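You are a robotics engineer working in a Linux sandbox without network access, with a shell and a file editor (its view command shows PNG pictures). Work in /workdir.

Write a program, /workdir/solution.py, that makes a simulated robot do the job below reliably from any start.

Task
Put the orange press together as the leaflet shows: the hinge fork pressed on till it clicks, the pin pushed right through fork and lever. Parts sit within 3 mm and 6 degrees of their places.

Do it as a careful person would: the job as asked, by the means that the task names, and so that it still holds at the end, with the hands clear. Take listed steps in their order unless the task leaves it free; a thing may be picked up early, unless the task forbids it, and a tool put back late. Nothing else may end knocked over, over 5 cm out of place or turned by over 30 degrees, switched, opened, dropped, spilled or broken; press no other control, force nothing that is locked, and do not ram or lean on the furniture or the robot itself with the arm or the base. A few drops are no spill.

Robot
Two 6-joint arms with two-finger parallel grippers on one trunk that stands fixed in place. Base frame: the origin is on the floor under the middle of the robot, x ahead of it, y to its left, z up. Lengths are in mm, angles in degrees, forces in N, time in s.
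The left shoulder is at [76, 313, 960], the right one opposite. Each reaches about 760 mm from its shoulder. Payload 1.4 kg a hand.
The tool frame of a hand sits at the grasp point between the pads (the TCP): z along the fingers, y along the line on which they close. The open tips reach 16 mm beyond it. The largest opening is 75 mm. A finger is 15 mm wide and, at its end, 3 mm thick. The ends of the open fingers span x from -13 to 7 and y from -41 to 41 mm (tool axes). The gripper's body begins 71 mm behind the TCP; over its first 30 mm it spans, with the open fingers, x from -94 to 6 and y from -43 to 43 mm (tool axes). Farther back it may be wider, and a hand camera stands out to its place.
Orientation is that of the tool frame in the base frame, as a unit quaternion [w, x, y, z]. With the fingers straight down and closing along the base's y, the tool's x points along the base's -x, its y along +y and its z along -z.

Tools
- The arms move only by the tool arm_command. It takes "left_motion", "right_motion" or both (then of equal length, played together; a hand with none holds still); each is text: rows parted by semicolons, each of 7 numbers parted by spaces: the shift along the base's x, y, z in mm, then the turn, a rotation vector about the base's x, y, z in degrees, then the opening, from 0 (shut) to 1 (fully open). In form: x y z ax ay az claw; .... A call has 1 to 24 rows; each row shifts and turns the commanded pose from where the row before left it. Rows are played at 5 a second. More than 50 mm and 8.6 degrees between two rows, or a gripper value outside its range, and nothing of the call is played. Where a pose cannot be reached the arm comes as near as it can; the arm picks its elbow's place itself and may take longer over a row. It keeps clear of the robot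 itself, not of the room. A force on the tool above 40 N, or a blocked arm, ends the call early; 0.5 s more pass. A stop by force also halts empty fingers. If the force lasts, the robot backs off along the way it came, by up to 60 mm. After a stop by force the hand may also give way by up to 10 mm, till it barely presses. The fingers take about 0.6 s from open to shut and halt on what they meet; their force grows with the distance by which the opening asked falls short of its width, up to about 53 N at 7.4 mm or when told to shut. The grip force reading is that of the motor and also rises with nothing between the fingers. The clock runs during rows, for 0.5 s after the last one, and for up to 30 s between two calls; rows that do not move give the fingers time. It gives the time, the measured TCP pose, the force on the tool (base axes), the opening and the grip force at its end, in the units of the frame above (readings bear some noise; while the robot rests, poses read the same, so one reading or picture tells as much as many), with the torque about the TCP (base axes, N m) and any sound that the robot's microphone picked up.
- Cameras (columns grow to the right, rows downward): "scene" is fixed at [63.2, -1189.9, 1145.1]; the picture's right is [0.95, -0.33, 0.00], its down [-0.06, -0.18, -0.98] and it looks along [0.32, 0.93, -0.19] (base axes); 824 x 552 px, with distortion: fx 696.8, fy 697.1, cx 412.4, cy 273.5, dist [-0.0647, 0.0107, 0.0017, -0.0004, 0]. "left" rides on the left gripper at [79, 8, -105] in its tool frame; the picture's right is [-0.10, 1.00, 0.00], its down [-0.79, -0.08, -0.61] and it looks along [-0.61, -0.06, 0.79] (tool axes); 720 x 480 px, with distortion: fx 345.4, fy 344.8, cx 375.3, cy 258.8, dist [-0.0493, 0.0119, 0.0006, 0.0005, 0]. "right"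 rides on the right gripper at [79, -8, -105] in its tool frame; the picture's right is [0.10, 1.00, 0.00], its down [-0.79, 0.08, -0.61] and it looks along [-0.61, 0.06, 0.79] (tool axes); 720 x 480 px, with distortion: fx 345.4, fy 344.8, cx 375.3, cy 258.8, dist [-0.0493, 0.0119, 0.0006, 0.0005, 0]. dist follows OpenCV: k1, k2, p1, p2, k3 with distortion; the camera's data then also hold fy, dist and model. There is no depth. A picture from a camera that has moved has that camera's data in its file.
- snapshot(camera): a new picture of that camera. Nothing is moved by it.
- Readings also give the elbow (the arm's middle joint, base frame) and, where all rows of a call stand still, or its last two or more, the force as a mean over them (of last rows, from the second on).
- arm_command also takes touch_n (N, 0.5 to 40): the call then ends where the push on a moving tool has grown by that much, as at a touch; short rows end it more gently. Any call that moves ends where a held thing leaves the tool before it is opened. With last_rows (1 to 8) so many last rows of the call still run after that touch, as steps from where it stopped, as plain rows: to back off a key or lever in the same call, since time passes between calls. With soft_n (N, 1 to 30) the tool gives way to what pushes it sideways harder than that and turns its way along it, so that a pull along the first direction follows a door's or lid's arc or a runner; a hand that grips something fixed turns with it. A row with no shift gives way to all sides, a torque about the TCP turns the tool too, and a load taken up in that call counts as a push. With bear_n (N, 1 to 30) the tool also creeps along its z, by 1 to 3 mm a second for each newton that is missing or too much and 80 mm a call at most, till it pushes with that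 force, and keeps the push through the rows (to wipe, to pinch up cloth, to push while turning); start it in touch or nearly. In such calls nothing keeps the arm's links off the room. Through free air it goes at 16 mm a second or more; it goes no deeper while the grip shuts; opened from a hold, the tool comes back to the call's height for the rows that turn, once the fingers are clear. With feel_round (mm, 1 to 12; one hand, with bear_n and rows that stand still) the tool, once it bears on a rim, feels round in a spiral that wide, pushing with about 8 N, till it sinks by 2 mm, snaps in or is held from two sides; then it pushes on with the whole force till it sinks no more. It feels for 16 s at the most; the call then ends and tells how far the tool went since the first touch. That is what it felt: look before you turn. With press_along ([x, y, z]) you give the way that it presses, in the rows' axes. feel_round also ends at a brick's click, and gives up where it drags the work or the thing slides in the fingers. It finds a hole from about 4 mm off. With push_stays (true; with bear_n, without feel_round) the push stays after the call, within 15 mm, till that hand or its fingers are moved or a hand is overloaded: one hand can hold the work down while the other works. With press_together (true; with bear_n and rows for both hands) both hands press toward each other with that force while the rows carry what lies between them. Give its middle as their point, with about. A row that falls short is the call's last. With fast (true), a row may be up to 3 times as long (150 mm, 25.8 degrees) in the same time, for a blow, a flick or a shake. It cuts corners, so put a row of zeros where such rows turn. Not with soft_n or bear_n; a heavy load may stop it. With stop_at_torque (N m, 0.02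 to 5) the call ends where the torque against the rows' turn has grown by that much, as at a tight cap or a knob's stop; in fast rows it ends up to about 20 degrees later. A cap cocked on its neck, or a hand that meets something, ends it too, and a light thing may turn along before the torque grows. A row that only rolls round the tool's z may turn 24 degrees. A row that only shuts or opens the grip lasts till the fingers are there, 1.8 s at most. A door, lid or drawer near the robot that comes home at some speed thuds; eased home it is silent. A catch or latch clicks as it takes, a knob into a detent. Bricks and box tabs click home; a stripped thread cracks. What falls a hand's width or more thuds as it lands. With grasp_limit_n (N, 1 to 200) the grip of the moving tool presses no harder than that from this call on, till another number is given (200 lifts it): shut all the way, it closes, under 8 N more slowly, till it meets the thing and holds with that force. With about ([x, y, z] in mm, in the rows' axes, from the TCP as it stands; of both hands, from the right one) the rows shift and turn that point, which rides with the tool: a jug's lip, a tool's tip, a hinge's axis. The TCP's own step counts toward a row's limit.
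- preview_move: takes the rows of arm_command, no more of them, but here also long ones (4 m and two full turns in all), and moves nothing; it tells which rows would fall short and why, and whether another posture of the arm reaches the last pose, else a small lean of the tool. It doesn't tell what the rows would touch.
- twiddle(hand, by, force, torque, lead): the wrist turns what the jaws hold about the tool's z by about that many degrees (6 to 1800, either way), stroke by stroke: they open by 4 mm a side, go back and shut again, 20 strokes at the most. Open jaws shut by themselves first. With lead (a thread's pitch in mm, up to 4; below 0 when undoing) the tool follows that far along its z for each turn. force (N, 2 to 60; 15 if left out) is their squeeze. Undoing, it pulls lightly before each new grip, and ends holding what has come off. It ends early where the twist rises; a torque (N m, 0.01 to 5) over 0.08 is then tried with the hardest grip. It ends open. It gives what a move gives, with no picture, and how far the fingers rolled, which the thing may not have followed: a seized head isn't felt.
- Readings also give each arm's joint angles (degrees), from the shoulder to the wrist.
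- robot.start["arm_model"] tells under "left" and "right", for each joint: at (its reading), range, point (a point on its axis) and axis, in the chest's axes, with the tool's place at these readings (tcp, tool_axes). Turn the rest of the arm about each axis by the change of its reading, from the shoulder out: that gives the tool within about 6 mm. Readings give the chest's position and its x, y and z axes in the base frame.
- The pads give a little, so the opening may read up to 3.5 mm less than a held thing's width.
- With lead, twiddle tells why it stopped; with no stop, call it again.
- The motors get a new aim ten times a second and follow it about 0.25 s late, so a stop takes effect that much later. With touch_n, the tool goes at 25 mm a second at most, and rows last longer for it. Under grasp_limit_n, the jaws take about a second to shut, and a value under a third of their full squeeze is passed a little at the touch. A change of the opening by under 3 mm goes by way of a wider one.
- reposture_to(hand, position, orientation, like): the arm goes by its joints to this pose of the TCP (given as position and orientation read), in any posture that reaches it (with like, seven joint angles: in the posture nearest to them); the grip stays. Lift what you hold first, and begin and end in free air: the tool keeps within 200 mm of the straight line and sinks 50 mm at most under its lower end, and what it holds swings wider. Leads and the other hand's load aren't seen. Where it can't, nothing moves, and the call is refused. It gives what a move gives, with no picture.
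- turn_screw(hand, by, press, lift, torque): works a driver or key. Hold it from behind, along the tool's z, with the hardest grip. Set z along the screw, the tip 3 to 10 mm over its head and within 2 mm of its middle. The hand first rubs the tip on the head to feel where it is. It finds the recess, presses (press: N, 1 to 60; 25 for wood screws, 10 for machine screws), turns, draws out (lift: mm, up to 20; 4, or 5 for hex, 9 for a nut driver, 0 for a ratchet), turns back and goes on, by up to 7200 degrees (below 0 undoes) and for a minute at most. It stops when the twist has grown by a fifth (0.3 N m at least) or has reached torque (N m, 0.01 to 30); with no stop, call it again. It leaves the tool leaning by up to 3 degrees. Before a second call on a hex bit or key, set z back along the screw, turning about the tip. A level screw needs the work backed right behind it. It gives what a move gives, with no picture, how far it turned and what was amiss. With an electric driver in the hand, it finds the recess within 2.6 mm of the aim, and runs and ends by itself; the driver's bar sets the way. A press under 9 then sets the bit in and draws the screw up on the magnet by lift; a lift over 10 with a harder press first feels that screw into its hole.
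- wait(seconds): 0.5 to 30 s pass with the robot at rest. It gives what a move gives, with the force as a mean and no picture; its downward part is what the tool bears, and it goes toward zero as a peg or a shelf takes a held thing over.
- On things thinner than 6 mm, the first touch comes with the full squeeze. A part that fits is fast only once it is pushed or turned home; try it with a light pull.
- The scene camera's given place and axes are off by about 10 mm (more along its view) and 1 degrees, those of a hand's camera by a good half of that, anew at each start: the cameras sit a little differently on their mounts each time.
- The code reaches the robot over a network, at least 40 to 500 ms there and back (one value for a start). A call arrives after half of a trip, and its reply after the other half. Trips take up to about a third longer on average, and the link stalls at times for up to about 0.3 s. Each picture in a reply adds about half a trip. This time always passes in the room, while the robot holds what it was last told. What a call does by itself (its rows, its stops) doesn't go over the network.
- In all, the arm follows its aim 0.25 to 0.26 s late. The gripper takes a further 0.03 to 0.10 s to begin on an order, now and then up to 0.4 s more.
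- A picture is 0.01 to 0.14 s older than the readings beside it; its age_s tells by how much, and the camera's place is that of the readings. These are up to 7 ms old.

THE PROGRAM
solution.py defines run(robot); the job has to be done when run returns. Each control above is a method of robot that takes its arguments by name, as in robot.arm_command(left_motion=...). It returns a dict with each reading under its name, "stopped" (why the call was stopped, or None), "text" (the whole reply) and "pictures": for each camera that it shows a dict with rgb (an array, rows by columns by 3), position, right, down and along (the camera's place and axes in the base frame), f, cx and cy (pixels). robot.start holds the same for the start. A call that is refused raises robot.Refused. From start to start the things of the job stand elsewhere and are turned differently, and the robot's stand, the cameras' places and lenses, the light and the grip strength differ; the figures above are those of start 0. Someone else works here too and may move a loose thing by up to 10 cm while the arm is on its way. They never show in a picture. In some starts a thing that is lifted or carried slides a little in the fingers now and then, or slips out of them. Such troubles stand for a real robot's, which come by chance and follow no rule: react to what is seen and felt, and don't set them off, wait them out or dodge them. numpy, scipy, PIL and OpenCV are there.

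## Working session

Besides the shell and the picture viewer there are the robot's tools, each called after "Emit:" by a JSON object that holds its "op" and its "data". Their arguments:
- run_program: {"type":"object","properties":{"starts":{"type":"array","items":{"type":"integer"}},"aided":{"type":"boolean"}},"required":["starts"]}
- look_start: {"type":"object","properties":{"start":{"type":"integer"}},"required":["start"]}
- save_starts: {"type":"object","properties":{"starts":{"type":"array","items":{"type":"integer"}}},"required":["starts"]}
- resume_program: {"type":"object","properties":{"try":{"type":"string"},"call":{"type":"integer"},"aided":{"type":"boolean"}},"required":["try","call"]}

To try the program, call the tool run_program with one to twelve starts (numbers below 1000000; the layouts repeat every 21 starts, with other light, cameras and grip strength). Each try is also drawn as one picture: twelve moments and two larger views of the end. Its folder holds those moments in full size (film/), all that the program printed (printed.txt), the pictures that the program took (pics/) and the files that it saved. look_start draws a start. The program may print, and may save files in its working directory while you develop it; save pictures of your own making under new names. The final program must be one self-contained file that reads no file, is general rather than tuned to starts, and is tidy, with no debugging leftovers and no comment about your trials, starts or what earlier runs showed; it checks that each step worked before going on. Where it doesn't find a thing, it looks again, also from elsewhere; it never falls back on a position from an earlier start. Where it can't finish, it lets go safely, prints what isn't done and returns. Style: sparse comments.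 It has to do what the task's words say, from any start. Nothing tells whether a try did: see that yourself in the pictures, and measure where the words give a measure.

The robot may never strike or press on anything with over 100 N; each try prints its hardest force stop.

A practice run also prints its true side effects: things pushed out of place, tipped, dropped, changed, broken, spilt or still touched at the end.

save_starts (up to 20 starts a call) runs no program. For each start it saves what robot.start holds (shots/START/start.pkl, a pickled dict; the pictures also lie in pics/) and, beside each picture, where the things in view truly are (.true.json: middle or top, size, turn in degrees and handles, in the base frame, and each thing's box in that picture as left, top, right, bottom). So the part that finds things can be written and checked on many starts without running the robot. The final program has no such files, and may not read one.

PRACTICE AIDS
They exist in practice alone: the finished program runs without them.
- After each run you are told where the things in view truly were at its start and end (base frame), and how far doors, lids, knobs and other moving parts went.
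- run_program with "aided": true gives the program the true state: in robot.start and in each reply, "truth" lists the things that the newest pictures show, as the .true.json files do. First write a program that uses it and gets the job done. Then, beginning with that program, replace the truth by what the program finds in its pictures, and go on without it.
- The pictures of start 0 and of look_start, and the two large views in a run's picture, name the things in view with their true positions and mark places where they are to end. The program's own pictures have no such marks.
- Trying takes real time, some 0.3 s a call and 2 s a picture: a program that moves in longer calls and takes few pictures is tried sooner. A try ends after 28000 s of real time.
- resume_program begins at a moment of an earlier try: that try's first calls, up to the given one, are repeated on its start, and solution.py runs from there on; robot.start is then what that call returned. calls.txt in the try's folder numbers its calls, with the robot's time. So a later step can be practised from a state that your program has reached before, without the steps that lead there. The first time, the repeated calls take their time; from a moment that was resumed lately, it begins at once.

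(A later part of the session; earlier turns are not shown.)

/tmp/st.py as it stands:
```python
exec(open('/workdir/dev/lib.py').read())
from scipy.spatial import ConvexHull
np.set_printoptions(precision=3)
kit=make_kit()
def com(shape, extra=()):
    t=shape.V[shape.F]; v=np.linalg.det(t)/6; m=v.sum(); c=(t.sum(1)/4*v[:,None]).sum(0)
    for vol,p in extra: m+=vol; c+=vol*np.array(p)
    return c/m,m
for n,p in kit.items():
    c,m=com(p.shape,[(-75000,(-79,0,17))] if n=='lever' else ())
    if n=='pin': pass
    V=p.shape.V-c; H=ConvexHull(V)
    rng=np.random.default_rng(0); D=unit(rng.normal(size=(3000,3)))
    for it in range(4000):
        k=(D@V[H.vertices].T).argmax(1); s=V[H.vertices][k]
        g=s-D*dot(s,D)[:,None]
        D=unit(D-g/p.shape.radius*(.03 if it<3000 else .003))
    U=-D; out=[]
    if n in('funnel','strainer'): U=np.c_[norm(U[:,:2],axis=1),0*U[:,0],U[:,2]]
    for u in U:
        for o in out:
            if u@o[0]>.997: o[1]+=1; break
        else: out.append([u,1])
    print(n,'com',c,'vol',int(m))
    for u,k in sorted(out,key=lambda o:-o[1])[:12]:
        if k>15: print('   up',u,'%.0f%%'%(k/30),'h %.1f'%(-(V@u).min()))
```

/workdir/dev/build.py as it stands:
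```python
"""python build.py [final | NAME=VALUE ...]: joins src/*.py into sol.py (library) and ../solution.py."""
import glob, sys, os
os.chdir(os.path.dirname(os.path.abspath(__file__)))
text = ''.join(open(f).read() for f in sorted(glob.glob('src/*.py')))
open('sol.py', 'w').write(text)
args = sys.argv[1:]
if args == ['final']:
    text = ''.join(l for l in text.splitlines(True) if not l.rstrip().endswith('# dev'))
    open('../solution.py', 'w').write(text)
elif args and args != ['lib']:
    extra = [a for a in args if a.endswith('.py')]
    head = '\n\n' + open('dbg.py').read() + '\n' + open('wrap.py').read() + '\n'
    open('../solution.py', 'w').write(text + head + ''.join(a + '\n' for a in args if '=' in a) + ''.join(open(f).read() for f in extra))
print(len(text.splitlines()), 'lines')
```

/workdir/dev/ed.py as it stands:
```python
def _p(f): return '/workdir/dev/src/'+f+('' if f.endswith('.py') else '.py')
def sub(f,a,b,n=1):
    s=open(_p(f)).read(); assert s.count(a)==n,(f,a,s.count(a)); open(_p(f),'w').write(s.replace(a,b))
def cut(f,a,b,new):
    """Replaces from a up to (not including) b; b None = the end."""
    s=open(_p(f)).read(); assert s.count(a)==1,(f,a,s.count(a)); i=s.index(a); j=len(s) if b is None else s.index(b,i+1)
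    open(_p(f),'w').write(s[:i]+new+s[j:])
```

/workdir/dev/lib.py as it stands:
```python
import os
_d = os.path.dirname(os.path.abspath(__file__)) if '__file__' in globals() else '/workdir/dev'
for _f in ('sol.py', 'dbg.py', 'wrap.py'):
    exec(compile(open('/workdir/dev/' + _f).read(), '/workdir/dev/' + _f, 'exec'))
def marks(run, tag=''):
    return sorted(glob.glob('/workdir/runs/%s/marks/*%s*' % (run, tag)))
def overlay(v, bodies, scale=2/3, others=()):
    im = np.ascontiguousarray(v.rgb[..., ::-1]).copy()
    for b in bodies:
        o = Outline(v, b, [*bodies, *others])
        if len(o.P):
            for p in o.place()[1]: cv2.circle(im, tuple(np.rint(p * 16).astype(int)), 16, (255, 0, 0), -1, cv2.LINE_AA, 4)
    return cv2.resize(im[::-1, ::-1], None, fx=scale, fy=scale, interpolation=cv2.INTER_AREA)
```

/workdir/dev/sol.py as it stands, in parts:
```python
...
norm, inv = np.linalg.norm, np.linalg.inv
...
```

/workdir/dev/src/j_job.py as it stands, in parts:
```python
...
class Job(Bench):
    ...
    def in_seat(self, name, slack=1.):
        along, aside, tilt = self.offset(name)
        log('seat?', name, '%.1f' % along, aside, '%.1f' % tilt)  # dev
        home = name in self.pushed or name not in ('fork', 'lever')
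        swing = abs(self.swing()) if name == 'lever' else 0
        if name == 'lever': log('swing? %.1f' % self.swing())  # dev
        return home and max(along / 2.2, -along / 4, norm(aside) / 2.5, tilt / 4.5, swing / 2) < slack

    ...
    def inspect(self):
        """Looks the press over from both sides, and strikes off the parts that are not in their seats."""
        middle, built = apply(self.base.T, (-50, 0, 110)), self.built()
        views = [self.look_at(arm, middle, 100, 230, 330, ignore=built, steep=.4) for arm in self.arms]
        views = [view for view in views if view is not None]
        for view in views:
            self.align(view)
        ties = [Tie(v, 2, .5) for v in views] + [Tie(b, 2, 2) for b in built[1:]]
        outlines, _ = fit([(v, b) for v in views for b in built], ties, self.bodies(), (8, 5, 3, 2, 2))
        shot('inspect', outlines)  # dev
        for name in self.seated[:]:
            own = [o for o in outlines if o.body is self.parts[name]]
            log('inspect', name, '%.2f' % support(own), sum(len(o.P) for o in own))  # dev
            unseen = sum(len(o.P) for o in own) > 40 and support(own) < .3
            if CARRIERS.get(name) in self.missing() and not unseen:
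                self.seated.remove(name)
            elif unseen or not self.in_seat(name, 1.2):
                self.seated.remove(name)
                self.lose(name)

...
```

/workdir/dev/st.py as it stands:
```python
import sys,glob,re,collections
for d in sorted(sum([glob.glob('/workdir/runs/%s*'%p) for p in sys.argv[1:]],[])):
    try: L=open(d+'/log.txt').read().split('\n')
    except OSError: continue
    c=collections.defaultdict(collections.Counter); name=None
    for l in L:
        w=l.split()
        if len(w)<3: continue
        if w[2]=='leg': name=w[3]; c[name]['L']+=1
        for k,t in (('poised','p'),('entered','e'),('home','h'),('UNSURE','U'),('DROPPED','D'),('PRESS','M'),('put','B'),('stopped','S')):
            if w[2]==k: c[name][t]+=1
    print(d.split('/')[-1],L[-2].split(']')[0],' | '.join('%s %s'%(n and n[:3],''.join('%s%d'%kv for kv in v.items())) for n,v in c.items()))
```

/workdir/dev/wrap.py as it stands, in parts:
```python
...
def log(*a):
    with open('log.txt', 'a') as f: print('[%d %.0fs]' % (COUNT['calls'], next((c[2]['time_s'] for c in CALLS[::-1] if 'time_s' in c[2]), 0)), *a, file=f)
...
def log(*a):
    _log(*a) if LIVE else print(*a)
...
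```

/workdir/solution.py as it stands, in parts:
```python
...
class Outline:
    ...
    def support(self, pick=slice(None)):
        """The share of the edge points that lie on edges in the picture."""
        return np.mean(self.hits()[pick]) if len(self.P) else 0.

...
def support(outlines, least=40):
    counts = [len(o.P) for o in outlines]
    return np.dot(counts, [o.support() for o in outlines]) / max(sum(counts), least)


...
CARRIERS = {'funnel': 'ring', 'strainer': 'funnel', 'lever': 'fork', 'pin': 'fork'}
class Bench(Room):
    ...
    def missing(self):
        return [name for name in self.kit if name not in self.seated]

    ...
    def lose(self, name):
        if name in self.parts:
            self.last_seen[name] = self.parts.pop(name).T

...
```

```bash
cd /workdir/dev; cat > insp.py <<'E'
import glob,re,sys,numpy as np,collections
rows=collections.defaultdict(list)
for f in sorted(glob.glob('/workdir/runs/04[2-5]_*/log.txt')):
    L=open(f).read().splitlines(); stage=None; grp=[]
    for i,l in enumerate(L):
        m=re.search(r'\[(\d+) .*inspect (\w+) ([\d.]+) (\d+)',l)
        if m:
            n=L[i+1] if i+1<len(L) else ''
            s=re.search(r'seat\? %s (\S+) \[(.*)\] (\S+)'%m[2],n)
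            if s:
                al=float(s[1]); a=np.linalg.norm([float(x) for x in s[2].split()]); t=float(s[3])
                r=max(al/2.2,-al/4,a/2.5,t/4.5)
            else: r=np.nan
            grp.append((m[1],m[2],float(m[3]),int(m[4]),r))
    by=collections.defaultdict(list)
    for g in grp: by[g[0]].append(g)
    for k,gs in by.items():
        for g in gs: rows[(gs[-1][1],g[1])].append((g[2],g[3],g[4],f.split('/')[-2]))
for k,v in sorted(rows.items()):
    a=np.array([x[:3] for x in v])
    w=v[int(np.nanargmax(np.nan_to_num(a[:,2],nan=9)))]
    print(k,len(v),'supp min %.2f'%a[a[:,1]>40,0].min() if (a[:,1]>40).any() else '','pts',np.percentile(a[:,1],[0,10,50,100]),'r',np.round(np.nanpercentile(a[:,2],[50,90,100]),2),w)
E
python insp.py
```

```text
('fork', 'fork') 37 supp min 0.61 pts [182.  222.2 292.  359. ] r [0.31 0.42 0.45] (0.84, 292, 0.45, '043_start111')
('fork', 'funnel') 37 supp min 0.82 pts [194.  223.2 326.  413. ] r [0.52 0.67 0.8 ] (0.85, 285, np.float64(0.8039900496896711), '044_start116')
('fork', 'ring') 37 supp min 0.75 pts [ 55.  114.4 140.  187. ] r [0.3  0.36 0.45] (0.86, 187, 0.45454545454545453, '044_start121')
('fork', 'sleeve') 37 supp min 0.76 pts [15. 28. 42. 90.] r [0.2  0.37 0.57] (0.83, 35, np.float64(0.565685424949238), '045_start133')
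('fork', 'strainer') 37 supp min 0.70 pts [ 89.  115.8 147.  173. ] r [0.54 0.75 0.82] (0.8, 135, np.float64(0.8207313811473277), '044_start125')
('lever', 'fork') 37 supp min 0.79 pts [104. 146. 200. 316.] r [0.25 0.41 0.49] (0.84, 132, np.float64(0.48662100242385753), '045_start136')
('lever', 'funnel') 37 supp min 0.81 pts [154. 173. 201. 265.] r [0.45 0.57 0.68] (0.92, 154, np.float64(0.6835202996254026), '044_start121')
('lever', 'lever') 37 supp min 0.66 pts [299.  322.8 380.  560. ] r [0.48 0.74 0.97] (0.83, 350, np.float64(0.9674709297958259), '044_start118')
('lever', 'pin') 1 supp min 0.66 pts [77. 77. 77. 77.] r [1.17 1.17 1.17] (0.66, 77, np.float64(1.1682465493208185), '045_start131')
('lever', 'ring') 37 supp min 0.70 pts [ 55.  77. 131. 196.] r [0.27 0.36 0.45] (0.87, 189, np.float64(0.4525483399593905), '044_start116')
('lever', 'sleeve') 37 supp min 0.71 pts [ 22.   33.6  67.  120. ] r [0.24 0.36 0.4 ] (0.85, 83, 0.4, '045_start126')
('lever', 'strainer') 37  pts [0. 0. 1. 6.] r [0.57 0.85 1.24] (0.0, 0, np.float64(1.240644993541666), '045_start129')
('pin', 'fork') 35 supp min 0.77 pts [ 74.  106.6 141.  244. ] r [0.25 0.34 0.38] (0.81, 88, 0.37777777777777777, '043_start105')
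('pin', 'funnel') 35 supp min 0.82 pts [179.  212.6 272.  340. ] r [0.37 0.54 0.62] (0.92, 247, np.float64(0.6248199740725323), '045_start127')
('pin', 'lever') 35 supp min 0.68 pts [387.  422.8 518.  629. ] r [0.44 0.62 0.73] (0.73, 486, 0.7272727272727273, '043_start105')
('pin', 'pin') 35 supp min 0.56 pts [ 40.   72.2 104.  132. ] r [0.62 0.9  1.14] (0.69, 104, 1.1363636363636362, '043_start113')
('pin', 'ring') 35 supp min 0.74 pts [ 96. 112. 141. 218.] r [0.27 0.36 0.38] (0.88, 165, 0.37777777777777777, '044_start120')
('pin', 'sleeve') 35 supp min 0.69 pts [24.  32.4 51.  92. ] r [0.22 0.32 0.53] (0.71, 31, np.float64(0.5336665625650533), '043_start115')
('pin', 'strainer') 35  pts [0. 0. 1. 3.] r [0.64 0.83 0.89] (0.0, 0, np.float64(0.8881441324469808), '043_start115')
```

```bash
cd /workdir/dev; cat > p25.py <<'E'
from ed import *
sub('j_job','''"""Looks the press over from both sides, and strikes off the parts that are not in their seats."""''',
'''"""Looks the press over from both sides, and strikes off the parts that it sees are not in their seats."""''')
cut('j_job',"            unseen = sum(len(o.P) for o in own) > 40","                self.seated.remove(name)\n                self.lose(name)\n\n    def work",
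'''            in_view = sum(len(o.P) for o in own)
            gone = in_view > 40 and support(own) < .3
            if CARRIERS.get(name) in self.missing() and not gone:
                self.seated.remove(name)
            elif gone or in_view > 20 and not self.in_seat(name, 1.2):
''')
E
python p25.py; sed -n '/def inspect/,/def work/p' src/j_job.py; python build.py dev; python lint.py ../solution.py | tail -3
```

```text
    def inspect(self):
        """Looks the press over from both sides, and strikes off the parts that it sees are not in their seats."""
        middle, built = apply(self.base.T, (-50, 0, 110)), self.built()
        views = [self.look_at(arm, middle, 100, 230, 330, ignore=built, steep=.4) for arm in self.arms]
        views = [view for view in views if view is not None]
        for view in views:
            self.align(view)
        ties = [Tie(v, 2, .5) for v in views] + [Tie(b, 2, 2) for b in built[1:]]
        outlines, _ = fit([(v, b) for v in views for b in built], ties, self.bodies(), (8, 5, 3, 2, 2))
        shot('inspect', outlines)  # dev
        for name in self.seated[:]:
            own = [o for o in outlines if o.body is self.parts[name]]
            log('inspect', name, '%.2f' % support(own), sum(len(o.P) for o in own))  # dev
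            in_view = sum(len(o.P) for o in own)
            gone = in_view > 40 and support(own) < .3
            if CARRIERS.get(name) in self.missing() and not gone:
                self.seated.remove(name)
            elif gone or in_view > 20 and not self.in_seat(name, 1.2):
                self.seated.remove(name)
                self.lose(name)

    def work(self):
2314 lines
undefined top JOB
undefined shot JOB
undefined dev_run JOB
```

Emit:
{"op": "run_program", "data": {"starts": [129,138,139,141,142,143,144,145,146,147,148,149]}}

```text
start 129: the program ran to its end; ended at 719 s after 422 calls; force stops 0; side effects: none; picture: runs/046_start129/film.png
truly, at the start (base frame, mm): column sleeve middle [259.0, -310.0, 777.0], turned -25.0 degrees; ring bracket middle [516.0, -273.0, 757.0], turned 62.0 degrees; juice funnel middle [511.0, 321.0, 771.0], turned 84.0 degrees; cone strainer middle [303.0, 331.0, 765.0], turned 103.0 degrees; press lever middle [362.0, 117.0, 774.0], turned -177.0 degrees; hinge pin middle [299.0, -136.0, 749.0], turned -93.0 degrees; hinge fork middle [336.0, -272.0, 768.0], turned -142.0 degrees; orange press base middle [465.0, -48.0, 812.0], turned -90.0 degrees; clay griddle middle [340.0, -530.0, 755.0], turned -70.0 degrees; orange press leaflet middle [694.0, 75.0, 873.0], turned -90.0 degrees; pot frame middle [525.0, -510.0, 750.0], turned -90.0 degrees
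truly, at the end (base frame, mm): column sleeve middle [464.0, -111.0, 793.0], turned -180.0 degrees; ring bracket middle [465.0, -54.0, 846.0], turned -90.0 degrees; juice funnel middle [464.0, -30.0, 835.0], turned 135.0 degrees; cone strainer middle [465.0, -30.0, 866.0], turned 95.0 degrees; press lever middle [464.0, -19.0, 895.0], turned -89.0 degrees; hinge pin middle [457.0, -111.0, 907.0], turned -90.0 degrees; hinge fork middle [465.0, -113.0, 894.0], turned -90.0 degrees; clay griddle middle [340.0, -530.0, 755.0], turned -70.0 degrees; pot frame middle [525.0, -510.0, 750.0], turned -90.0 degrees; brazier base middle [391.0, -735.0, 799.0], turned -90.0 degrees
done
cpu 63 missing []

start 138: the program ran to its end; ended at 685 s after 429 calls; force stops 0; side effects: none; picture: runs/046_start138/film.png
truly, at the start (base frame, mm): column sleeve middle [398.0, -265.0, 777.0], turned 67.0 degrees; ring bracket middle [575.0, -198.0, 757.0], turned 177.0 degrees; juice funnel middle [566.0, 333.0, 771.0], turned 163.0 degrees; cone strainer middle [418.0, 324.0, 765.0], turned 35.0 degrees; press lever middle [449.0, 204.0, 774.0], turned -175.0 degrees; hinge pin middle [388.0, -13.0, 749.0], turned -1.0 degrees; hinge fork middle [455.0, -174.0, 768.0], turned -29.0 degrees; clay griddle middle [440.0, -430.0, 755.0], turned -70.0 degrees; brazier base middle [491.0, -635.0, 799.0], turned -90.0 degrees; banana leaf tamale middle [240.0, 816.0, 760.0], turned 2.0 degrees; corn husk tamale middle [310.0, 816.0, 760.0], turned 1.0 degrees; pot frame middle [625.0, -410.0, 750.0], turned -90.0 degrees; banana leaf tamale middle [378.0, 816.0, 760.0], turned 2.0 degrees; corn husk tamale middle [450.0, 816.0, 760.0], turned -1.0 degrees
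truly, at the end (base frame, mm): column sleeve middle [565.0, -11.0, 793.0], turned 90.0 degrees; ring bracket middle [565.0, 46.0, 846.0], turned -90.0 degrees; juice funnel middle [565.0, 70.0, 835.0], turned -165.0 degrees; cone strainer middle [564.0, 70.0, 866.0], turned -50.0 degrees; press lever middle [565.0, 82.0, 894.0], turned -90.0 degrees; hinge pin middle [557.0, -10.0, 907.0], turned -89.0 degrees; hinge fork middle [565.0, -13.0, 894.0], turned -89.0 degrees; clay griddle middle [440.0, -430.0, 755.0], turned -70.0 degrees; brazier base middle [491.0, -635.0, 799.0], turned -90.0 degrees; pot frame middle [625.0, -410.0, 750.0], turned -90.0 degrees
done
cpu 50 missing []

start 139: the program ran to its end; ended at 650 s after 417 calls; force stops 0; side effects: none; picture: runs/046_start139/film.png
truly, at the start (base frame, mm): column sleeve middle [445.0, 104.0, 777.0], turned -100.0 degrees; ring bracket middle [705.0, -159.0, 757.0], turned -1.0 degrees; juice funnel middle [592.0, 332.0, 771.0], turned 76.0 degrees; cone strainer middle [448.0, 359.0, 765.0], turned -9.0 degrees; press lever middle [507.0, 208.0, 774.0], turned -177.0 degrees; hinge pin middle [433.0, -110.0, 749.0], turned -39.0 degrees; hinge fork middle [491.0, -205.0, 768.0], turned 88.0 degrees; clay griddle middle [440.0, -430.0, 755.0], turned -70.0 degrees; brazier base middle [491.0, -635.0, 799.0], turned -90.0 degrees; banana leaf tamale middle [240.0, 816.0, 760.0], turned 2.0 degrees; corn husk tamale middle [310.0, 816.0, 760.0], turned 1.0 degrees; pot frame middle [625.0, -410.0, 750.0], turned -90.0 degrees; banana leaf tamale middle [378.0, 816.0, 760.0], turned 2.0 degrees; corn husk tamale middle [450.0, 816.0, 760.0], turned -1.0 degrees
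truly, at the end (base frame, mm): column sleeve middle [565.0, -10.0, 793.0], turned -90.0 degrees; ring bracket middle [565.0, 46.0, 846.0], turned -90.0 degrees; juice funnel middle [564.0, 70.0, 835.0], turned 167.0 degrees; cone strainer middle [564.0, 70.0, 866.0], turned -39.0 degrees; press lever middle [565.0, 81.0, 895.0], turned -90.0 degrees; hinge pin middle [557.0, -10.0, 907.0], turned -90.0 degrees; hinge fork middle [565.0, -13.0, 894.0], turned -90.0 degrees; clay griddle middle [440.0, -430.0, 755.0], turned -70.0 degrees; brazier base middle [491.0, -635.0, 799.0], turned -90.0 degrees; pot frame middle [625.0, -410.0, 750.0], turned -90.0 degrees; corn husk tamale middle [310.0, 816.0, 760.0], turned 1.0 degrees; banana leaf tamale middle [240.0, 816.0, 760.0], turned 2.0 degrees; banana leaf tamale middle [378.0, 816.0, 760.0], turned 2.0 degrees
done
cpu 55 missing []

start 141: the program ran to its end; ended at 730 s after 401 calls; force stops 0; side effects: none; picture: runs/046_start141/film.png
truly, at the start (base frame, mm): column sleeve middle [417.0, -333.0, 777.0], turned 85.0 degrees; ring bracket middle [513.0, -212.0, 757.0], turned 169.0 degrees; juice funnel middle [725.0, 224.0, 771.0], turned 135.0 degrees; cone strainer middle [419.0, 323.0, 765.0], turned -122.0 degrees; press lever middle [392.0, 170.0, 774.0], turned -177.0 degrees; hinge pin middle [380.0, -19.0, 749.0], turned -166.0 degrees; hinge fork middle [342.0, -199.0, 768.0], turned 125.0 degrees; orange press base middle [515.0, 2.0, 812.0], turned -90.0 degrees; corn husk tamale middle [260.0, 766.0, 760.0], turned 1.0 degrees; clay griddle middle [390.0, -480.0, 755.0], turned -70.0 degrees; banana leaf tamale middle [328.0, 766.0, 760.0], turned 2.0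 degrees; banana leaf tamale middle [190.0, 766.0, 760.0], turned 2.0 degrees; corn husk tamale middle [400.0, 766.0, 760.0], turned -1.0 degrees; orange press leaflet middle [717.0, -77.0, 873.0], turned -92.0 degrees
truly, at the end (base frame, mm): column sleeve middle [515.0, -61.0, 793.0], turned 90.0 degrees; ring bracket middle [515.0, -4.0, 846.0], turned -90.0 degrees; juice funnel middle [514.0, 20.0, 835.0], turned 164.0 degrees; cone strainer middle [513.0, 22.0, 866.0], turned -139.0 degrees; press lever middle [515.0, 31.0, 894.0], turned -90.0 degrees; hinge pin middle [506.0, -60.0, 907.0], turned -90.0 degrees; hinge fork middle [515.0, -63.0, 894.0], turned -90.0 degrees; clay griddle middle [390.0, -480.0, 755.0], turned -70.0 degrees; pot frame middle [575.0, -460.0, 750.0], turned -90.0 degrees; brazier base middle [441.0, -685.0, 799.0], turned -90.0 degrees; banana leaf tamale middle [328.0, 766.0, 760.0], turned 2.0 degrees; corn husk tamale middle [260.0, 766.0, 760.0], turned 1.0 degrees; corn husk tamale middle [400.0, 766.0, 760.0], turned -1.0 degrees; banana leaf tamale middle [190.0, 766.0, 760.0], turned 2.0 degrees
done
cpu 55 missing []

start 142: the program ran to its end; ended at 667 s after 402 calls; force stops 0; side effects: none; picture: runs/046_start142/film.png
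truly, at the start (base frame, mm): column sleeve middle [367.0, -386.0, 777.0], turned -133.0 degrees; ring bracket middle [465.0, -328.0, 757.0], turned -84.0 degrees; juice funnel middle [532.0, 242.0, 771.0], turned -156.0 degrees; cone strainer middle [358.0, 255.0, 765.0], turned -107.0 degrees; press lever middle [403.0, 118.0, 774.0], turned -179.0 degrees; hinge pin middle [395.0, -85.0, 749.0], turned 47.0 degrees; hinge fork middle [359.0, -237.0, 768.0], turned 55.0 degrees; orange press base middle [515.0, -98.0, 812.0], turned -90.0 degrees; corn husk tamale middle [260.0, 666.0, 760.0], turned 1.0 degrees; banana leaf tamale middle [328.0, 666.0, 760.0], turned 2.0 degrees; corn husk tamale middle [400.0, 666.0, 760.0], turned -1.0 degrees; tamale tray middle [295.0, 730.0, 746.0], turned 0.0 degrees; orange press leaflet middle [721.0, -60.0, 873.0], turned -94.0 degrees; banana leaf tamale middle [263.0, 796.0, 760.0], turned -2.0 degrees; corn husk tamale middle [331.0, 796.0, 760.0], turned -1.0 degrees; banana leaf tamale middle [401.0, 796.0, 760.0], turned -2.0 degrees
truly, at the end (base frame, mm): column sleeve middle [515.0, -160.0, 793.0], turned 180.0 degrees; ring bracket middle [515.0, -104.0, 846.0], turned -90.0 degrees; juice funnel middle [516.0, -79.0, 835.0], turned -78.0 degrees; cone strainer middle [516.0, -79.0, 866.0], turned -100.0 degrees; press lever middle [516.0, -69.0, 895.0], turned -90.0 degrees; hinge pin middle [506.0, -160.0, 907.0], turned -91.0 degrees; hinge fork middle [515.0, -163.0, 894.0], turned -91.0 degrees; clay griddle middle [390.0, -580.0, 755.0], turned -70.0 degrees; banana leaf tamale middle [328.0, 666.0, 760.0], turned 2.0 degrees; corn husk tamale middle [260.0, 666.0, 760.0], turned 1.0 degrees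; pot frame middle [575.0, -560.0, 750.0], turned -90.0 degrees; tamale tray middle [295.0, 730.0, 746.0], turned 0.0 degrees; corn husk tamale middle [331.0, 796.0, 760.0], turned -1.0 degrees; banana leaf tamale middle [263.0, 796.0, 760.0], turned -2.0 degrees; brazier base middle [441.0, -785.0, 799.0], turned -90.0 degrees
done
cpu 59 missing []

start 143: the program ran to its end; ended at 741 s after 489 calls; force stops 0; side effects: none; picture: runs/046_start143/film.png
truly, at the start (base frame, mm): column sleeve middle [308.0, 155.0, 777.0], turned 171.0 degrees; ring bracket middle [474.0, -183.0, 757.0], turned -109.0 degrees; juice funnel middle [514.0, 344.0, 771.0], turned 8.0 degrees; cone strainer middle [281.0, 349.0, 765.0], turned 107.0 degrees; press lever middle [477.0, 215.0, 774.0], turned 177.0 degrees; hinge pin middle [303.0, 18.0, 749.0], turned 24.0 degrees; hinge fork middle [323.0, -265.0, 768.0], turned 32.0 degrees; orange press base middle [465.0, 52.0, 812.0], turned -90.0 degrees; corn husk tamale middle [210.0, 816.0, 760.0], turned 1.0 degrees; banana leaf tamale middle [278.0, 816.0, 760.0], turned 2.0 degrees; corn husk tamale middle [349.0, 816.0, 760.0], turned -1.0 degrees; tamale tray middle [245.0, 880.0, 746.0], turned 0.0 degrees
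truly, at the end (base frame, mm): column sleeve middle [465.0, -11.0, 793.0], turned 90.0 degrees; ring bracket middle [465.0, 46.0, 846.0], turned -90.0 degrees; juice funnel middle [465.0, 69.0, 835.0], turned 128.0 degrees; cone strainer middle [465.0, 69.0, 866.0], turned 104.0 degrees; press lever middle [465.0, 82.0, 894.0], turned -90.0 degrees; hinge pin middle [457.0, -10.0, 907.0], turned 91.0 degrees; hinge fork middle [465.0, -13.0, 894.0], turned -90.0 degrees; clay griddle middle [340.0, -430.0, 755.0], turned -70.0 degrees; brazier base middle [391.0, -635.0, 799.0], turned -90.0 degrees; pot frame middle [525.0, -410.0, 750.0], turned -90.0 degrees
done
cpu 60 missing []

start 144: the program ran to its end; ended at 774 s after 424 calls; force stops 0; side effects: none; picture: runs/046_start144/film.png
truly, at the start (base frame, mm): column sleeve middle [459.0, -175.0, 777.0], turned -95.0 degrees; ring bracket middle [628.0, -349.0, 757.0], turned -170.0 degrees; juice funnel middle [643.0, 287.0, 771.0], turned 57.0 degrees; cone strainer middle [443.0, 258.0, 765.0], turned -46.0 degrees; press lever middle [469.0, 119.0, 774.0], turned 175.0 degrees; hinge pin middle [473.0, -79.0, 749.0], turned 172.0 degrees; hinge fork middle [440.0, -264.0, 768.0], turned 111.0 degrees; clay griddle middle [440.0, -530.0, 755.0], turned -70.0 degrees; banana leaf tamale middle [240.0, 716.0, 760.0], turned 2.0 degrees; corn husk tamale middle [310.0, 716.0, 760.0], turned 1.0 degrees; banana leaf tamale middle [378.0, 716.0, 760.0], turned 2.0 degrees; corn husk tamale middle [450.0, 716.0, 760.0], turned -1.0 degrees; tamale tray middle [345.0, 780.0, 746.0], turned 0.0 degrees; brazier base middle [491.0, -735.0, 799.0], turned -90.0 degrees; pot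 frame middle [625.0, -510.0, 750.0], turned -90.0 degrees; banana leaf tamale middle [313.0, 846.0, 760.0], turned -2.0 degrees
truly, at the end (base frame, mm): column sleeve middle [565.0, -111.0, 793.0], turned -90.0 degrees; ring bracket middle [565.0, -54.0, 846.0], turned -90.0 degrees; juice funnel middle [564.0, -31.0, 835.0], turned 109.0 degrees; cone strainer middle [565.0, -31.0, 866.0], turned 3.0 degrees; press lever middle [565.0, -19.0, 895.0], turned -90.0 degrees; hinge pin middle [557.0, -111.0, 907.0], turned -90.0 degrees; hinge fork middle [565.0, -113.0, 894.0], turned -90.0 degrees; clay griddle middle [440.0, -530.0, 755.0], turned -70.0 degrees; pot frame middle [625.0, -510.0, 750.0], turned -90.0 degrees; brazier base middle [491.0, -735.0, 799.0], turned -90.0 degrees
done
cpu 59 missing []

start 145: the program ran to its end; ended at 790 s after 527 calls; force stops 0; side effects: none; picture: runs/046_start145/film.png
truly, at the start (base frame, mm): column sleeve middle [454.0, -193.0, 777.0], turned 122.0 degrees; ring bracket middle [562.0, -356.0, 757.0], turned 174.0 degrees; juice funnel middle [740.0, 111.0, 771.0], turned -123.0 degrees; cone strainer middle [459.0, 236.0, 765.0], turned 13.0 degrees; press lever middle [522.0, 75.0, 774.0], turned 164.0 degrees; hinge pin middle [371.0, -162.0, 749.0], turned 93.0 degrees; hinge fork middle [463.0, -261.0, 768.0], turned 69.0 degrees; corn husk tamale middle [310.0, 616.0, 760.0], turned 1.0 degrees; banana leaf tamale middle [240.0, 616.0, 760.0], turned 2.0 degrees; banana leaf tamale middle [378.0, 616.0, 760.0], turned 2.0 degrees; orange press base middle [565.0, -148.0, 812.0], turned -90.0 degrees; corn husk tamale middle [450.0, 616.0, 760.0], turned -1.0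 degrees; tamale tray middle [345.0, 680.0, 746.0], turned 0.0 degrees; banana leaf tamale middle [313.0, 746.0, 760.0], turned -2.0 degrees; corn husk tamale middle [381.0, 746.0, 760.0], turned -1.0 degrees; banana leaf tamale middle [451.0, 746.0, 760.0], turned -2.0 degrees
truly, at the end (base frame, mm): column sleeve middle [565.0, -211.0, 793.0], turned 90.0 degrees; ring bracket middle [565.0, -154.0, 846.0], turned -90.0 degrees; juice funnel middle [564.0, -130.0, 835.0], turned -112.0 degrees; cone strainer middle [565.0, -131.0, 866.0], turned 24.0 degrees; press lever middle [565.0, -119.0, 895.0], turned -90.0 degrees; hinge pin middle [557.0, -210.0, 907.0], turned -90.0 degrees; hinge fork middle [565.0, -213.0, 894.0], turned -90.0 degrees; corn husk tamale middle [310.0, 616.0, 760.0], turned 1.0 degrees; banana leaf tamale middle [240.0, 616.0, 760.0], turned 2.0 degrees; banana leaf tamale middle [378.0, 616.0, 760.0], turned 2.0 degrees; corn husk tamale middle [450.0, 616.0, 760.0], turned -1.0 degrees; clay griddle middle [440.0, -630.0, 755.0], turned -70.0 degrees; tamale tray middle [345.0, 680.0, 746.0], turned 0.0 degrees; banana leaf tamale middle [313.0, 746.0, 760.0], turned -2.0 degrees; corn husk tamale middle [381.0, 746.0, 760.0], turned -1.0 degrees; banana leaf tamale middle [451.0, 746.0, 760.0], turned -2.0 degrees
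done
cpu 66 missing []

start 146: the program ran to its end; ended at 1012 s after 635 calls; force stops 0; side effects: none; picture: runs/046_start146/film.png
truly, at the start (base frame, mm): column sleeve middle [512.0, -117.0, 777.0], turned 115.0 degrees; ring bracket middle [540.0, -245.0, 757.0], turned 25.0 degrees; juice funnel middle [738.0, 292.0, 771.0], turned -122.0 degrees; cone strainer middle [457.0, 373.0, 765.0], turned -141.0 degrees; press lever middle [530.0, 203.0, 774.0], turned 32.0 degrees; hinge pin middle [462.0, -7.0, 749.0], turned 116.0 degrees; hinge fork middle [412.0, -303.0, 768.0], turned -36.0 degrees; banana leaf tamale middle [290.0, 766.0, 760.0], turned 2.0 degrees; clay griddle middle [490.0, -480.0, 755.0], turned -70.0 degrees; corn husk tamale middle [360.0, 766.0, 760.0], turned 1.0 degrees; banana leaf tamale middle [428.0, 766.0, 760.0], turned 2.0 degrees; corn husk tamale middle [500.0, 766.0, 760.0], turned -1.0 degrees; tamale tray middle [395.0, 830.0, 746.0], turned 0.0 degrees; brazier base middle [541.0, -685.0, 799.0], turned -90.0 degrees
truly, at the end (base frame, mm): column sleeve middle [615.0, -61.0, 793.0], turned 90.0 degrees; ring bracket middle [615.0, -4.0, 846.0], turned -90.0 degrees; juice funnel middle [615.0, 20.0, 835.0], turned -107.0 degrees; cone strainer middle [615.0, 19.0, 866.0], turned 125.0 degrees; press lever middle [615.0, 31.0, 895.0], turned -90.0 degrees; hinge pin middle [607.0, -61.0, 907.0], turned -92.0 degrees; hinge fork middle [615.0, -63.0, 894.0], turned -90.0 degrees; clay griddle middle [490.0, -480.0, 755.0], turned -70.0 degrees; brazier base middle [541.0, -685.0, 799.0], turned -90.0 degrees; pot frame middle [675.0, -460.0, 750.0], turned -90.0 degrees
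done
cpu 90 missing []

start 147: the program ran to its end; ended at 661 s after 387 calls; force stops 0; side effects: none; picture: runs/046_start147/film.png
truly, at the start (base frame, mm): column sleeve middle [463.0, -29.0, 777.0], turned 88.0 degrees; ring bracket middle [611.0, -234.0, 757.0], turned -114.0 degrees; juice funnel middle [645.0, 300.0, 771.0], turned -90.0 degrees; cone strainer middle [516.0, 305.0, 765.0], turned -76.0 degrees; press lever middle [536.0, 178.0, 774.0], turned -174.0 degrees; hinge pin middle [476.0, 25.0, 749.0], turned -105.0 degrees; hinge fork middle [470.0, -136.0, 768.0], turned 4.0 degrees; clay griddle middle [490.0, -480.0, 755.0], turned -70.0 degrees; banana leaf tamale middle [290.0, 766.0, 760.0], turned 2.0 degrees; corn husk tamale middle [360.0, 766.0, 760.0], turned 1.0 degrees; banana leaf tamale middle [428.0, 766.0, 760.0], turned 2.0 degrees; brazier base middle [541.0, -685.0, 799.0], turned -90.0 degrees
truly, at the end (base frame, mm): column sleeve middle [615.0, -61.0, 793.0], turned 90.0 degrees; ring bracket middle [615.0, -4.0, 846.0], turned -90.0 degrees; juice funnel middle [615.0, 20.0, 835.0], turned -71.0 degrees; cone strainer middle [615.0, 19.0, 866.0], turned -84.0 degrees; press lever middle [614.0, 31.0, 895.0], turned -90.0 degrees; hinge pin middle [607.0, -61.0, 907.0], turned -89.0 degrees; hinge fork middle [615.0, -63.0, 894.0], turned -89.0 degrees; clay griddle middle [490.0, -480.0, 755.0], turned -70.0 degrees; banana leaf tamale middle [290.0, 766.0, 760.0], turned 2.0 degrees; corn husk tamale middle [360.0, 766.0, 760.0], turned 1.0 degrees; brazier base middle [541.0, -685.0, 799.0], turned -90.0 degrees; banana leaf tamale middle [428.0, 766.0, 760.0], turned 2.0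 degrees; pot frame middle [675.0, -460.0, 750.0], turned -90.0 degrees; corn husk tamale middle [500.0, 766.0, 760.0], turned -1.0 degrees
done
cpu 47 missing []

start 148: the program ran to its end; ended at 554 s after 370 calls; force stops 0; side effects: none; picture: runs/046_start148/film.png
truly, at the start (base frame, mm): column sleeve middle [254.0, -203.0, 777.0], turned 14.0 degrees; ring bracket middle [468.0, -287.0, 757.0], turned -135.0 degrees; juice funnel middle [622.0, 306.0, 771.0], turned 6.0 degrees; cone strainer middle [316.0, 342.0, 765.0], turned -29.0 degrees; press lever middle [388.0, 176.0, 774.0], turned 162.0 degrees; hinge pin middle [279.0, -75.0, 749.0], turned 5.0 degrees; hinge fork middle [265.0, -349.0, 768.0], turned 167.0 degrees; orange press base middle [465.0, -48.0, 812.0], turned -90.0 degrees; orange press leaflet middle [699.0, 26.0, 873.0], turned -89.0 degrees
truly, at the end (base frame, mm): column sleeve middle [465.0, -110.0, 793.0], turned -90.0 degrees; ring bracket middle [465.0, -54.0, 846.0], turned -90.0 degrees; juice funnel middle [464.0, -30.0, 835.0], turned -1.0 degrees; cone strainer middle [465.0, -30.0, 866.0], turned -170.0 degrees; press lever middle [464.0, -19.0, 895.0], turned -89.0 degrees; hinge pin middle [456.0, -110.0, 907.0], turned -89.0 degrees; hinge fork middle [465.0, -113.0, 894.0], turned -90.0 degrees; clay griddle middle [340.0, -530.0, 755.0], turned -70.0 degrees; pot frame middle [525.0, -510.0, 750.0], turned -90.0 degrees; brazier base middle [391.0, -735.0, 799.0], turned -90.0 degrees
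done
cpu 54 missing []

start 149: the program ran to its end; ended at 731 s after 425 calls; force stops 0; side effects: none; picture: runs/046_start149/film.png
truly, at the start (base frame, mm): column sleeve middle [468.0, -69.0, 777.0], turned 153.0 degrees; ring bracket middle [584.0, -239.0, 757.0], turned 166.0 degrees; juice funnel middle [690.0, 259.0, 771.0], turned 174.0 degrees; cone strainer middle [477.0, 318.0, 765.0], turned -19.0 degrees; press lever middle [447.0, 126.0, 774.0], turned 179.0 degrees; hinge pin middle [433.0, -142.0, 749.0], turned 18.0 degrees; hinge fork middle [420.0, -221.0, 768.0], turned 73.0 degrees; clay griddle middle [440.0, -530.0, 755.0], turned -70.0 degrees; banana leaf tamale middle [240.0, 716.0, 760.0], turned 2.0 degrees; corn husk tamale middle [310.0, 716.0, 760.0], turned 1.0 degrees; banana leaf tamale middle [378.0, 716.0, 760.0], turned 2.0 degrees; corn husk tamale middle [450.0, 716.0, 760.0], turned -1.0 degrees; tamale tray middle [345.0, 780.0, 746.0], turned 0.0 degrees; brazier base middle [491.0, -735.0, 799.0], turned -90.0 degrees; pot frame middle [625.0, -510.0, 750.0], turned -90.0 degrees; banana leaf tamale middle [313.0, 846.0, 760.0], turned -2.0 degrees
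truly, at the end (base frame, mm): column sleeve middle [565.0, -110.0, 793.0], turned 178.0 degrees; ring bracket middle [565.0, -54.0, 846.0], turned -90.0 degrees; juice funnel middle [566.0, -30.0, 835.0], turned 162.0 degrees; cone strainer middle [566.0, -30.0, 866.0], turned -8.0 degrees; press lever middle [565.0, -19.0, 895.0], turned -90.0 degrees; hinge pin middle [557.0, -110.0, 907.0], turned -90.0 degrees; hinge fork middle [565.0, -113.0, 894.0], turned -90.0 degrees; clay griddle middle [440.0, -530.0, 755.0], turned -70.0 degrees; corn husk tamale middle [310.0, 716.0, 760.0], turned 1.0 degrees; banana leaf tamale middle [378.0, 716.0, 760.0], turned 2.0 degrees; pot frame middle [625.0, -510.0, 750.0], turned -90.0 degrees; brazier base middle [491.0, -735.0, 799.0], turned -90.0 degrees; tamale tray middle [345.0, 780.0, 746.0], turned 0.0 degrees
done
cpu 52 missing []
```

```bash
cd /workdir/dev; python st.py 046; python toff.py 046 | tail -14; grep -c "DROPPED" ../runs/046_*/log.txt; grep -h "DROPPED\|UNSURE\|put back\|rake \|SLID" ../runs/046_start146/log.txt
```

```text
046_start129 [419 706s sle L1p1e1h2 | rin L1p1e1h2 | fun L1p1e1h1 | str L1p3e1h1 | for L1p1e1h1 | lev L3D2p1e1h4 | pin L2p2e1h1
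046_start138 [427 676s sle L1p4e1h5 | rin L2p2e1h2 | fun L1p1e1h2 | str L1p1e1h1 | for L1p4e1h1 | lev L1p1e1h1 | pin L1p2e1h1
046_start139 [415 640s sle L1p1e1h2 | rin L2p1e1h2 | fun L2p1e1h1 | str L1p1e1h1 | for L2p1e1h1 | lev L1p3e1h1 | pin L1p1e1h1
046_start141 [399 721s sle L1p1e1h1 | rin L3p1e1h2 | fun L1p1e1h1 | str L1p4e1h1 | for L1p1e1h1 | lev L1p1e1h1 | pin L1p1e1h4
046_start142 [399 655s sle L1p1e1h2 | rin L1p1e1h1 | fun L1p1e1h1 | str L1p2e1h1 | for L1p1e1h1 | lev L2p1e1h1 | pin L2p2e1h1
046_start143 [487 732s sle L1p1e1h2 | rin L2B1p4e1h1 | fun L1p4e1h1 | str L1p4e1h1 | for L1p1e1h1 | lev L1p1e1h2 | pin L2D1p2e1h1
046_start144 [422 764s sle L1p2e1h2 | rin L1p1e1h1 | fun L1p1e1h1 | str L1p2e1h1 | for L1p3e1h2 | lev L1p2e1h2 | pin L2p2e1h1
046_start145 [525 782s sle L1p1e1h4 | rin L1p1e1h1 | fun L1p4e1h1 | str L1p4e1h1 | for L3p1e1h1 | lev L4D1p4e1h1 | pin L2p1e1h1
046_start146 [632 1000s sle L1p4e1h2 | rin L2p4e1h2 | fun L2p2e1h1 | str L1p4e1h1 | for L1p1e1h2 | lev L1p4e1h5 | pin L4D1p1e1h1
046_start147 [385 651s sle L1p2e1h2 | rin L1p1e1h2 | fun L1p4e1h1 | str L1p1e1h1 | for L1p2e1h1 | lev L1p1e1h1 | pin L1p1e1h1
046_start148 [368 545s sle L1p1e1h1 | rin L1p1e1h1 | fun L1p1e1h1 | str L1p4e1h1 | for L1p1e1h1 | lev L2p1e1h5 | pin L1p2e1h1
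046_start149 [422 719s sle L1p1e1h2 | rin L2p1e1h2 | fun L1p1e1h1 | str L1p1e1h1 | for L1p2e1h1 | lev L1p2e1h2 | pin L1p3e1h1
('funnel', 'ring') 12 mean [-0.2 -0.4] sd [ 0.4  0.3] max 1.2
('funnel', 'funnel') 12 mean [-0.5 -0.2] sd [ 0.7  0.6] max 2.0
('strainer', 'ring') 12 mean [ 0.1 -0.6] sd [ 0.2  0.2] max 0.8
('strainer', 'funnel') 12 mean [-0.3 -0.8] sd [ 0.5  0.3] max 1.4
('strainer', 'strainer') 12 mean [-0.4 -0.2] sd [ 0.8  0.8] max 2.6
('Ifork', 'ring') 12 mean [ 0.1 -0.2] sd [ 0.2  0.4] max 1.2
('Ifork', 'funnel') 12 mean [-0.5 -0.6] sd [ 0.5  0.6] max 1.6
('Ifork', 'strainer') 12 mean [-0.5  0.1] sd [ 0.9  0.8] max 3.2
('Ilever', 'ring') 12 mean [-0.1 -0.3] sd [ 0.6  0.4] max 1.1
('Ilever', 'funnel') 12 mean [-0.6 -0.5] sd [ 0.8  0.6] max 2.3
('Ilever', 'strainer') 12 mean [-0.5 -0. ] sd [ 0.9  1. ] max 3.2
('Ipin', 'ring') 12 mean [-0.1 -0.7] sd [ 0.2  0.3] max 1.2
('Ipin', 'funnel') 12 mean [-0.6 -1. ] sd [ 0.6  0.7] max 1.8
('Ipin', 'strainer') 12 mean [-0.6 -0.1] sd [ 0.9  1. ] max 3.3
../runs/046_start129/log.txt:2
../runs/046_start138/log.txt:0
../runs/046_start139/log.txt:0
../runs/046_start141/log.txt:0
../runs/046_start142/log.txt:0
../runs/046_start143/log.txt:1
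../runs/046_start144/log.txt:0
../runs/046_start145/log.txt:1
../runs/046_start146/log.txt:1
../runs/046_start147/log.txt:0
../runs/046_start148/log.txt:0
../runs/046_start149/log.txt:0
[245 427s] SLID 0.87 [-3.2 -1.7 10.7  1.9 -8.4 -1.3]
[378 614s] SLID 0.72 [ 2.6  0.1  3.6 -0.3 -0.4  0.1]
[559 881s] DROPPED pin [541.4 -65.7 890.8]
```

```bash
cd /workdir/dev; python build.py final; python lint.py ../solution.py; awk 'length>128' ../solution.py | wc -l; grep -nE "log\(|mark\(|DEG| shot\(|# dev|open\(|pickle" ../solution.py; wc ../solution.py; cp ../solution.py old/final_v13.py; rm -rf old/src_v13; cp -r src old/src_v13; grep -n "#" ../solution.py | head -70
```

```text
2270 lines
unused attrs set()
unused globals []
0
  2270  15076 116992 ../solution.py
16:# ---------------------------------------------------------------- geometry
103:# ---------------------------------------------------------------- meshes
198:# ---------------------------------------------------------------- the kit and the hand
199:# Every part's frame has the axes of the finished press: x from ring to column, z up.
422:# ---------------------------------------------------------------- pictures
781:# ---------------------------------------------------------------- arms
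790:    # Joint offsets, sag of four joints per metre of lever, shoulder shift, tool nudge.
1076:# ---------------------------------------------------------------- planning
1312:# ---------------------------------------------------------------- finding things on the table
1413:                # Of rival fits, one must not win by having its weak side hidden.
1434:# ---------------------------------------------------------------- the room
1436:# Hand poses high over the bench: x, distance to the arm's side, heading, lean.
1593:# ---------------------------------------------------------------- loose parts
1689:        # The fork looks much the same back to front.
1882:            # From the holding hand alone, the shiny pin is easily taken for tilted.
1958:# ---------------------------------------------------------------- the job
2061:            # The soft arm skids on what it misses, so it aims where the skid leads across the opening.
```

```bash
cd /workdir/dev; cat toff.py; grep -n "strainer\|centre" ../runs/046_start141/log.txt | cut -c1-170; ls ../runs/046_start141; grep -h "centre" ../runs/04[456]_*/log.txt | cut -c1-60 | awk '{$1="";$2=""; print}' | grep -c "centre end"
```

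```text
import sys,glob,pickle,numpy as np
from sol import *
np.set_printoptions(precision=1,suppress=True,linewidth=200,sign=' ')
K=make_kit()
allv={}
for d in sorted(sum([glob.glob('/workdir/runs/%s*'%p) for p in sys.argv[1:]],[])):
    try: F=pickle.load(open(d+'/fits.pkl','rb'))
    except Exception: continue
    stage={}
    for c,tag,O in F:
        if tag not in('measure','inspect'): continue
        T={o['name']:o['T'] for o in O}
        if 'base' not in T: continue
        names=[n for n in K if n in T]
        key=(names[-1] if tag=='measure' else 'I'+names[-1]) if names else None
        stage[key]=T
    line=d[-12:]
    for key in ('ring','funnel','strainer','Ifork','Ilever','Ipin'):
        if key not in stage: continue
        T=stage[key]; out=[]
        for n in ('ring','funnel','strainer'):
            if n in T:
                p=np.array([RING_X,0,5.]) if n=='ring' else K[n].shape.middle*[0,0,1]
                v=(apply(inv(T['base'])@T[n],p)-apply(K[n].seat,p))[:2]
                out.append(v); allv.setdefault((key,n),[]).append(v)
        line+=' | '+key+' '+' '.join('%4.1f,%4.1f'%tuple(v) for v in (out if key=='Ipin' else out[-1:]))
    print(line)
for k,v in allv.items(): v=np.array(v); print(k,len(v),'mean',v.mean(0),'sd',v.std(0),'max %.1f'%norm(v,axis=1).max())
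4:[46 116s] found strainer 0.85 [416.7 324.1 765.9]
105:[184 348s] seat? strainer -100.8 [305.3  97.9   0. ] 0.5
106:[184 348s] leg strainer left hops 1 cost 0.7 grasp [-1.7  4.6 37.5] [0.9 0.3 0. ] [ 0.2 -0.5 -0.9] 0.0 0.0 None
107:[188 365s] respot strainer 0.81 [ 0.9  4.9 -0.7  0.1 -0.1 -2.7]
109:[192 370s] respot strainer 0.80 [-0.6 -1.6 -0.7 -0.1  0.   2.3]
131:[233 431s] centre [1.  0.3 0. ] (0.4637559839112555, array([ 0.2, -0.3,  0. ]), 0.6671350004799385)
133:[238 438s] centre [0.6 0.2 0. ] (0.1852912381649503, array([-0.2, -0.5,  0. ]), 0.9110976995261939)
135:[243 444s] seat? strainer 0.1 [0.5 0.9 0. ] 1.4
136:[243 444s] seat? strainer 0.1 [0.5 0.9 0. ] 1.4
168:[286 521s] inspect strainer 0.83 123
169:[286 521s] seat? strainer 0.4 [0.6 0.5 0. ] 1.9
206:[339 624s] inspect strainer 0.00 0
253:[399 721s] inspect strainer 0.00 0
calls.pkl
calls.txt
film
film.png
fits.pkl
log.txt
marks
pics
printed.txt
shots
solution.py
13
```

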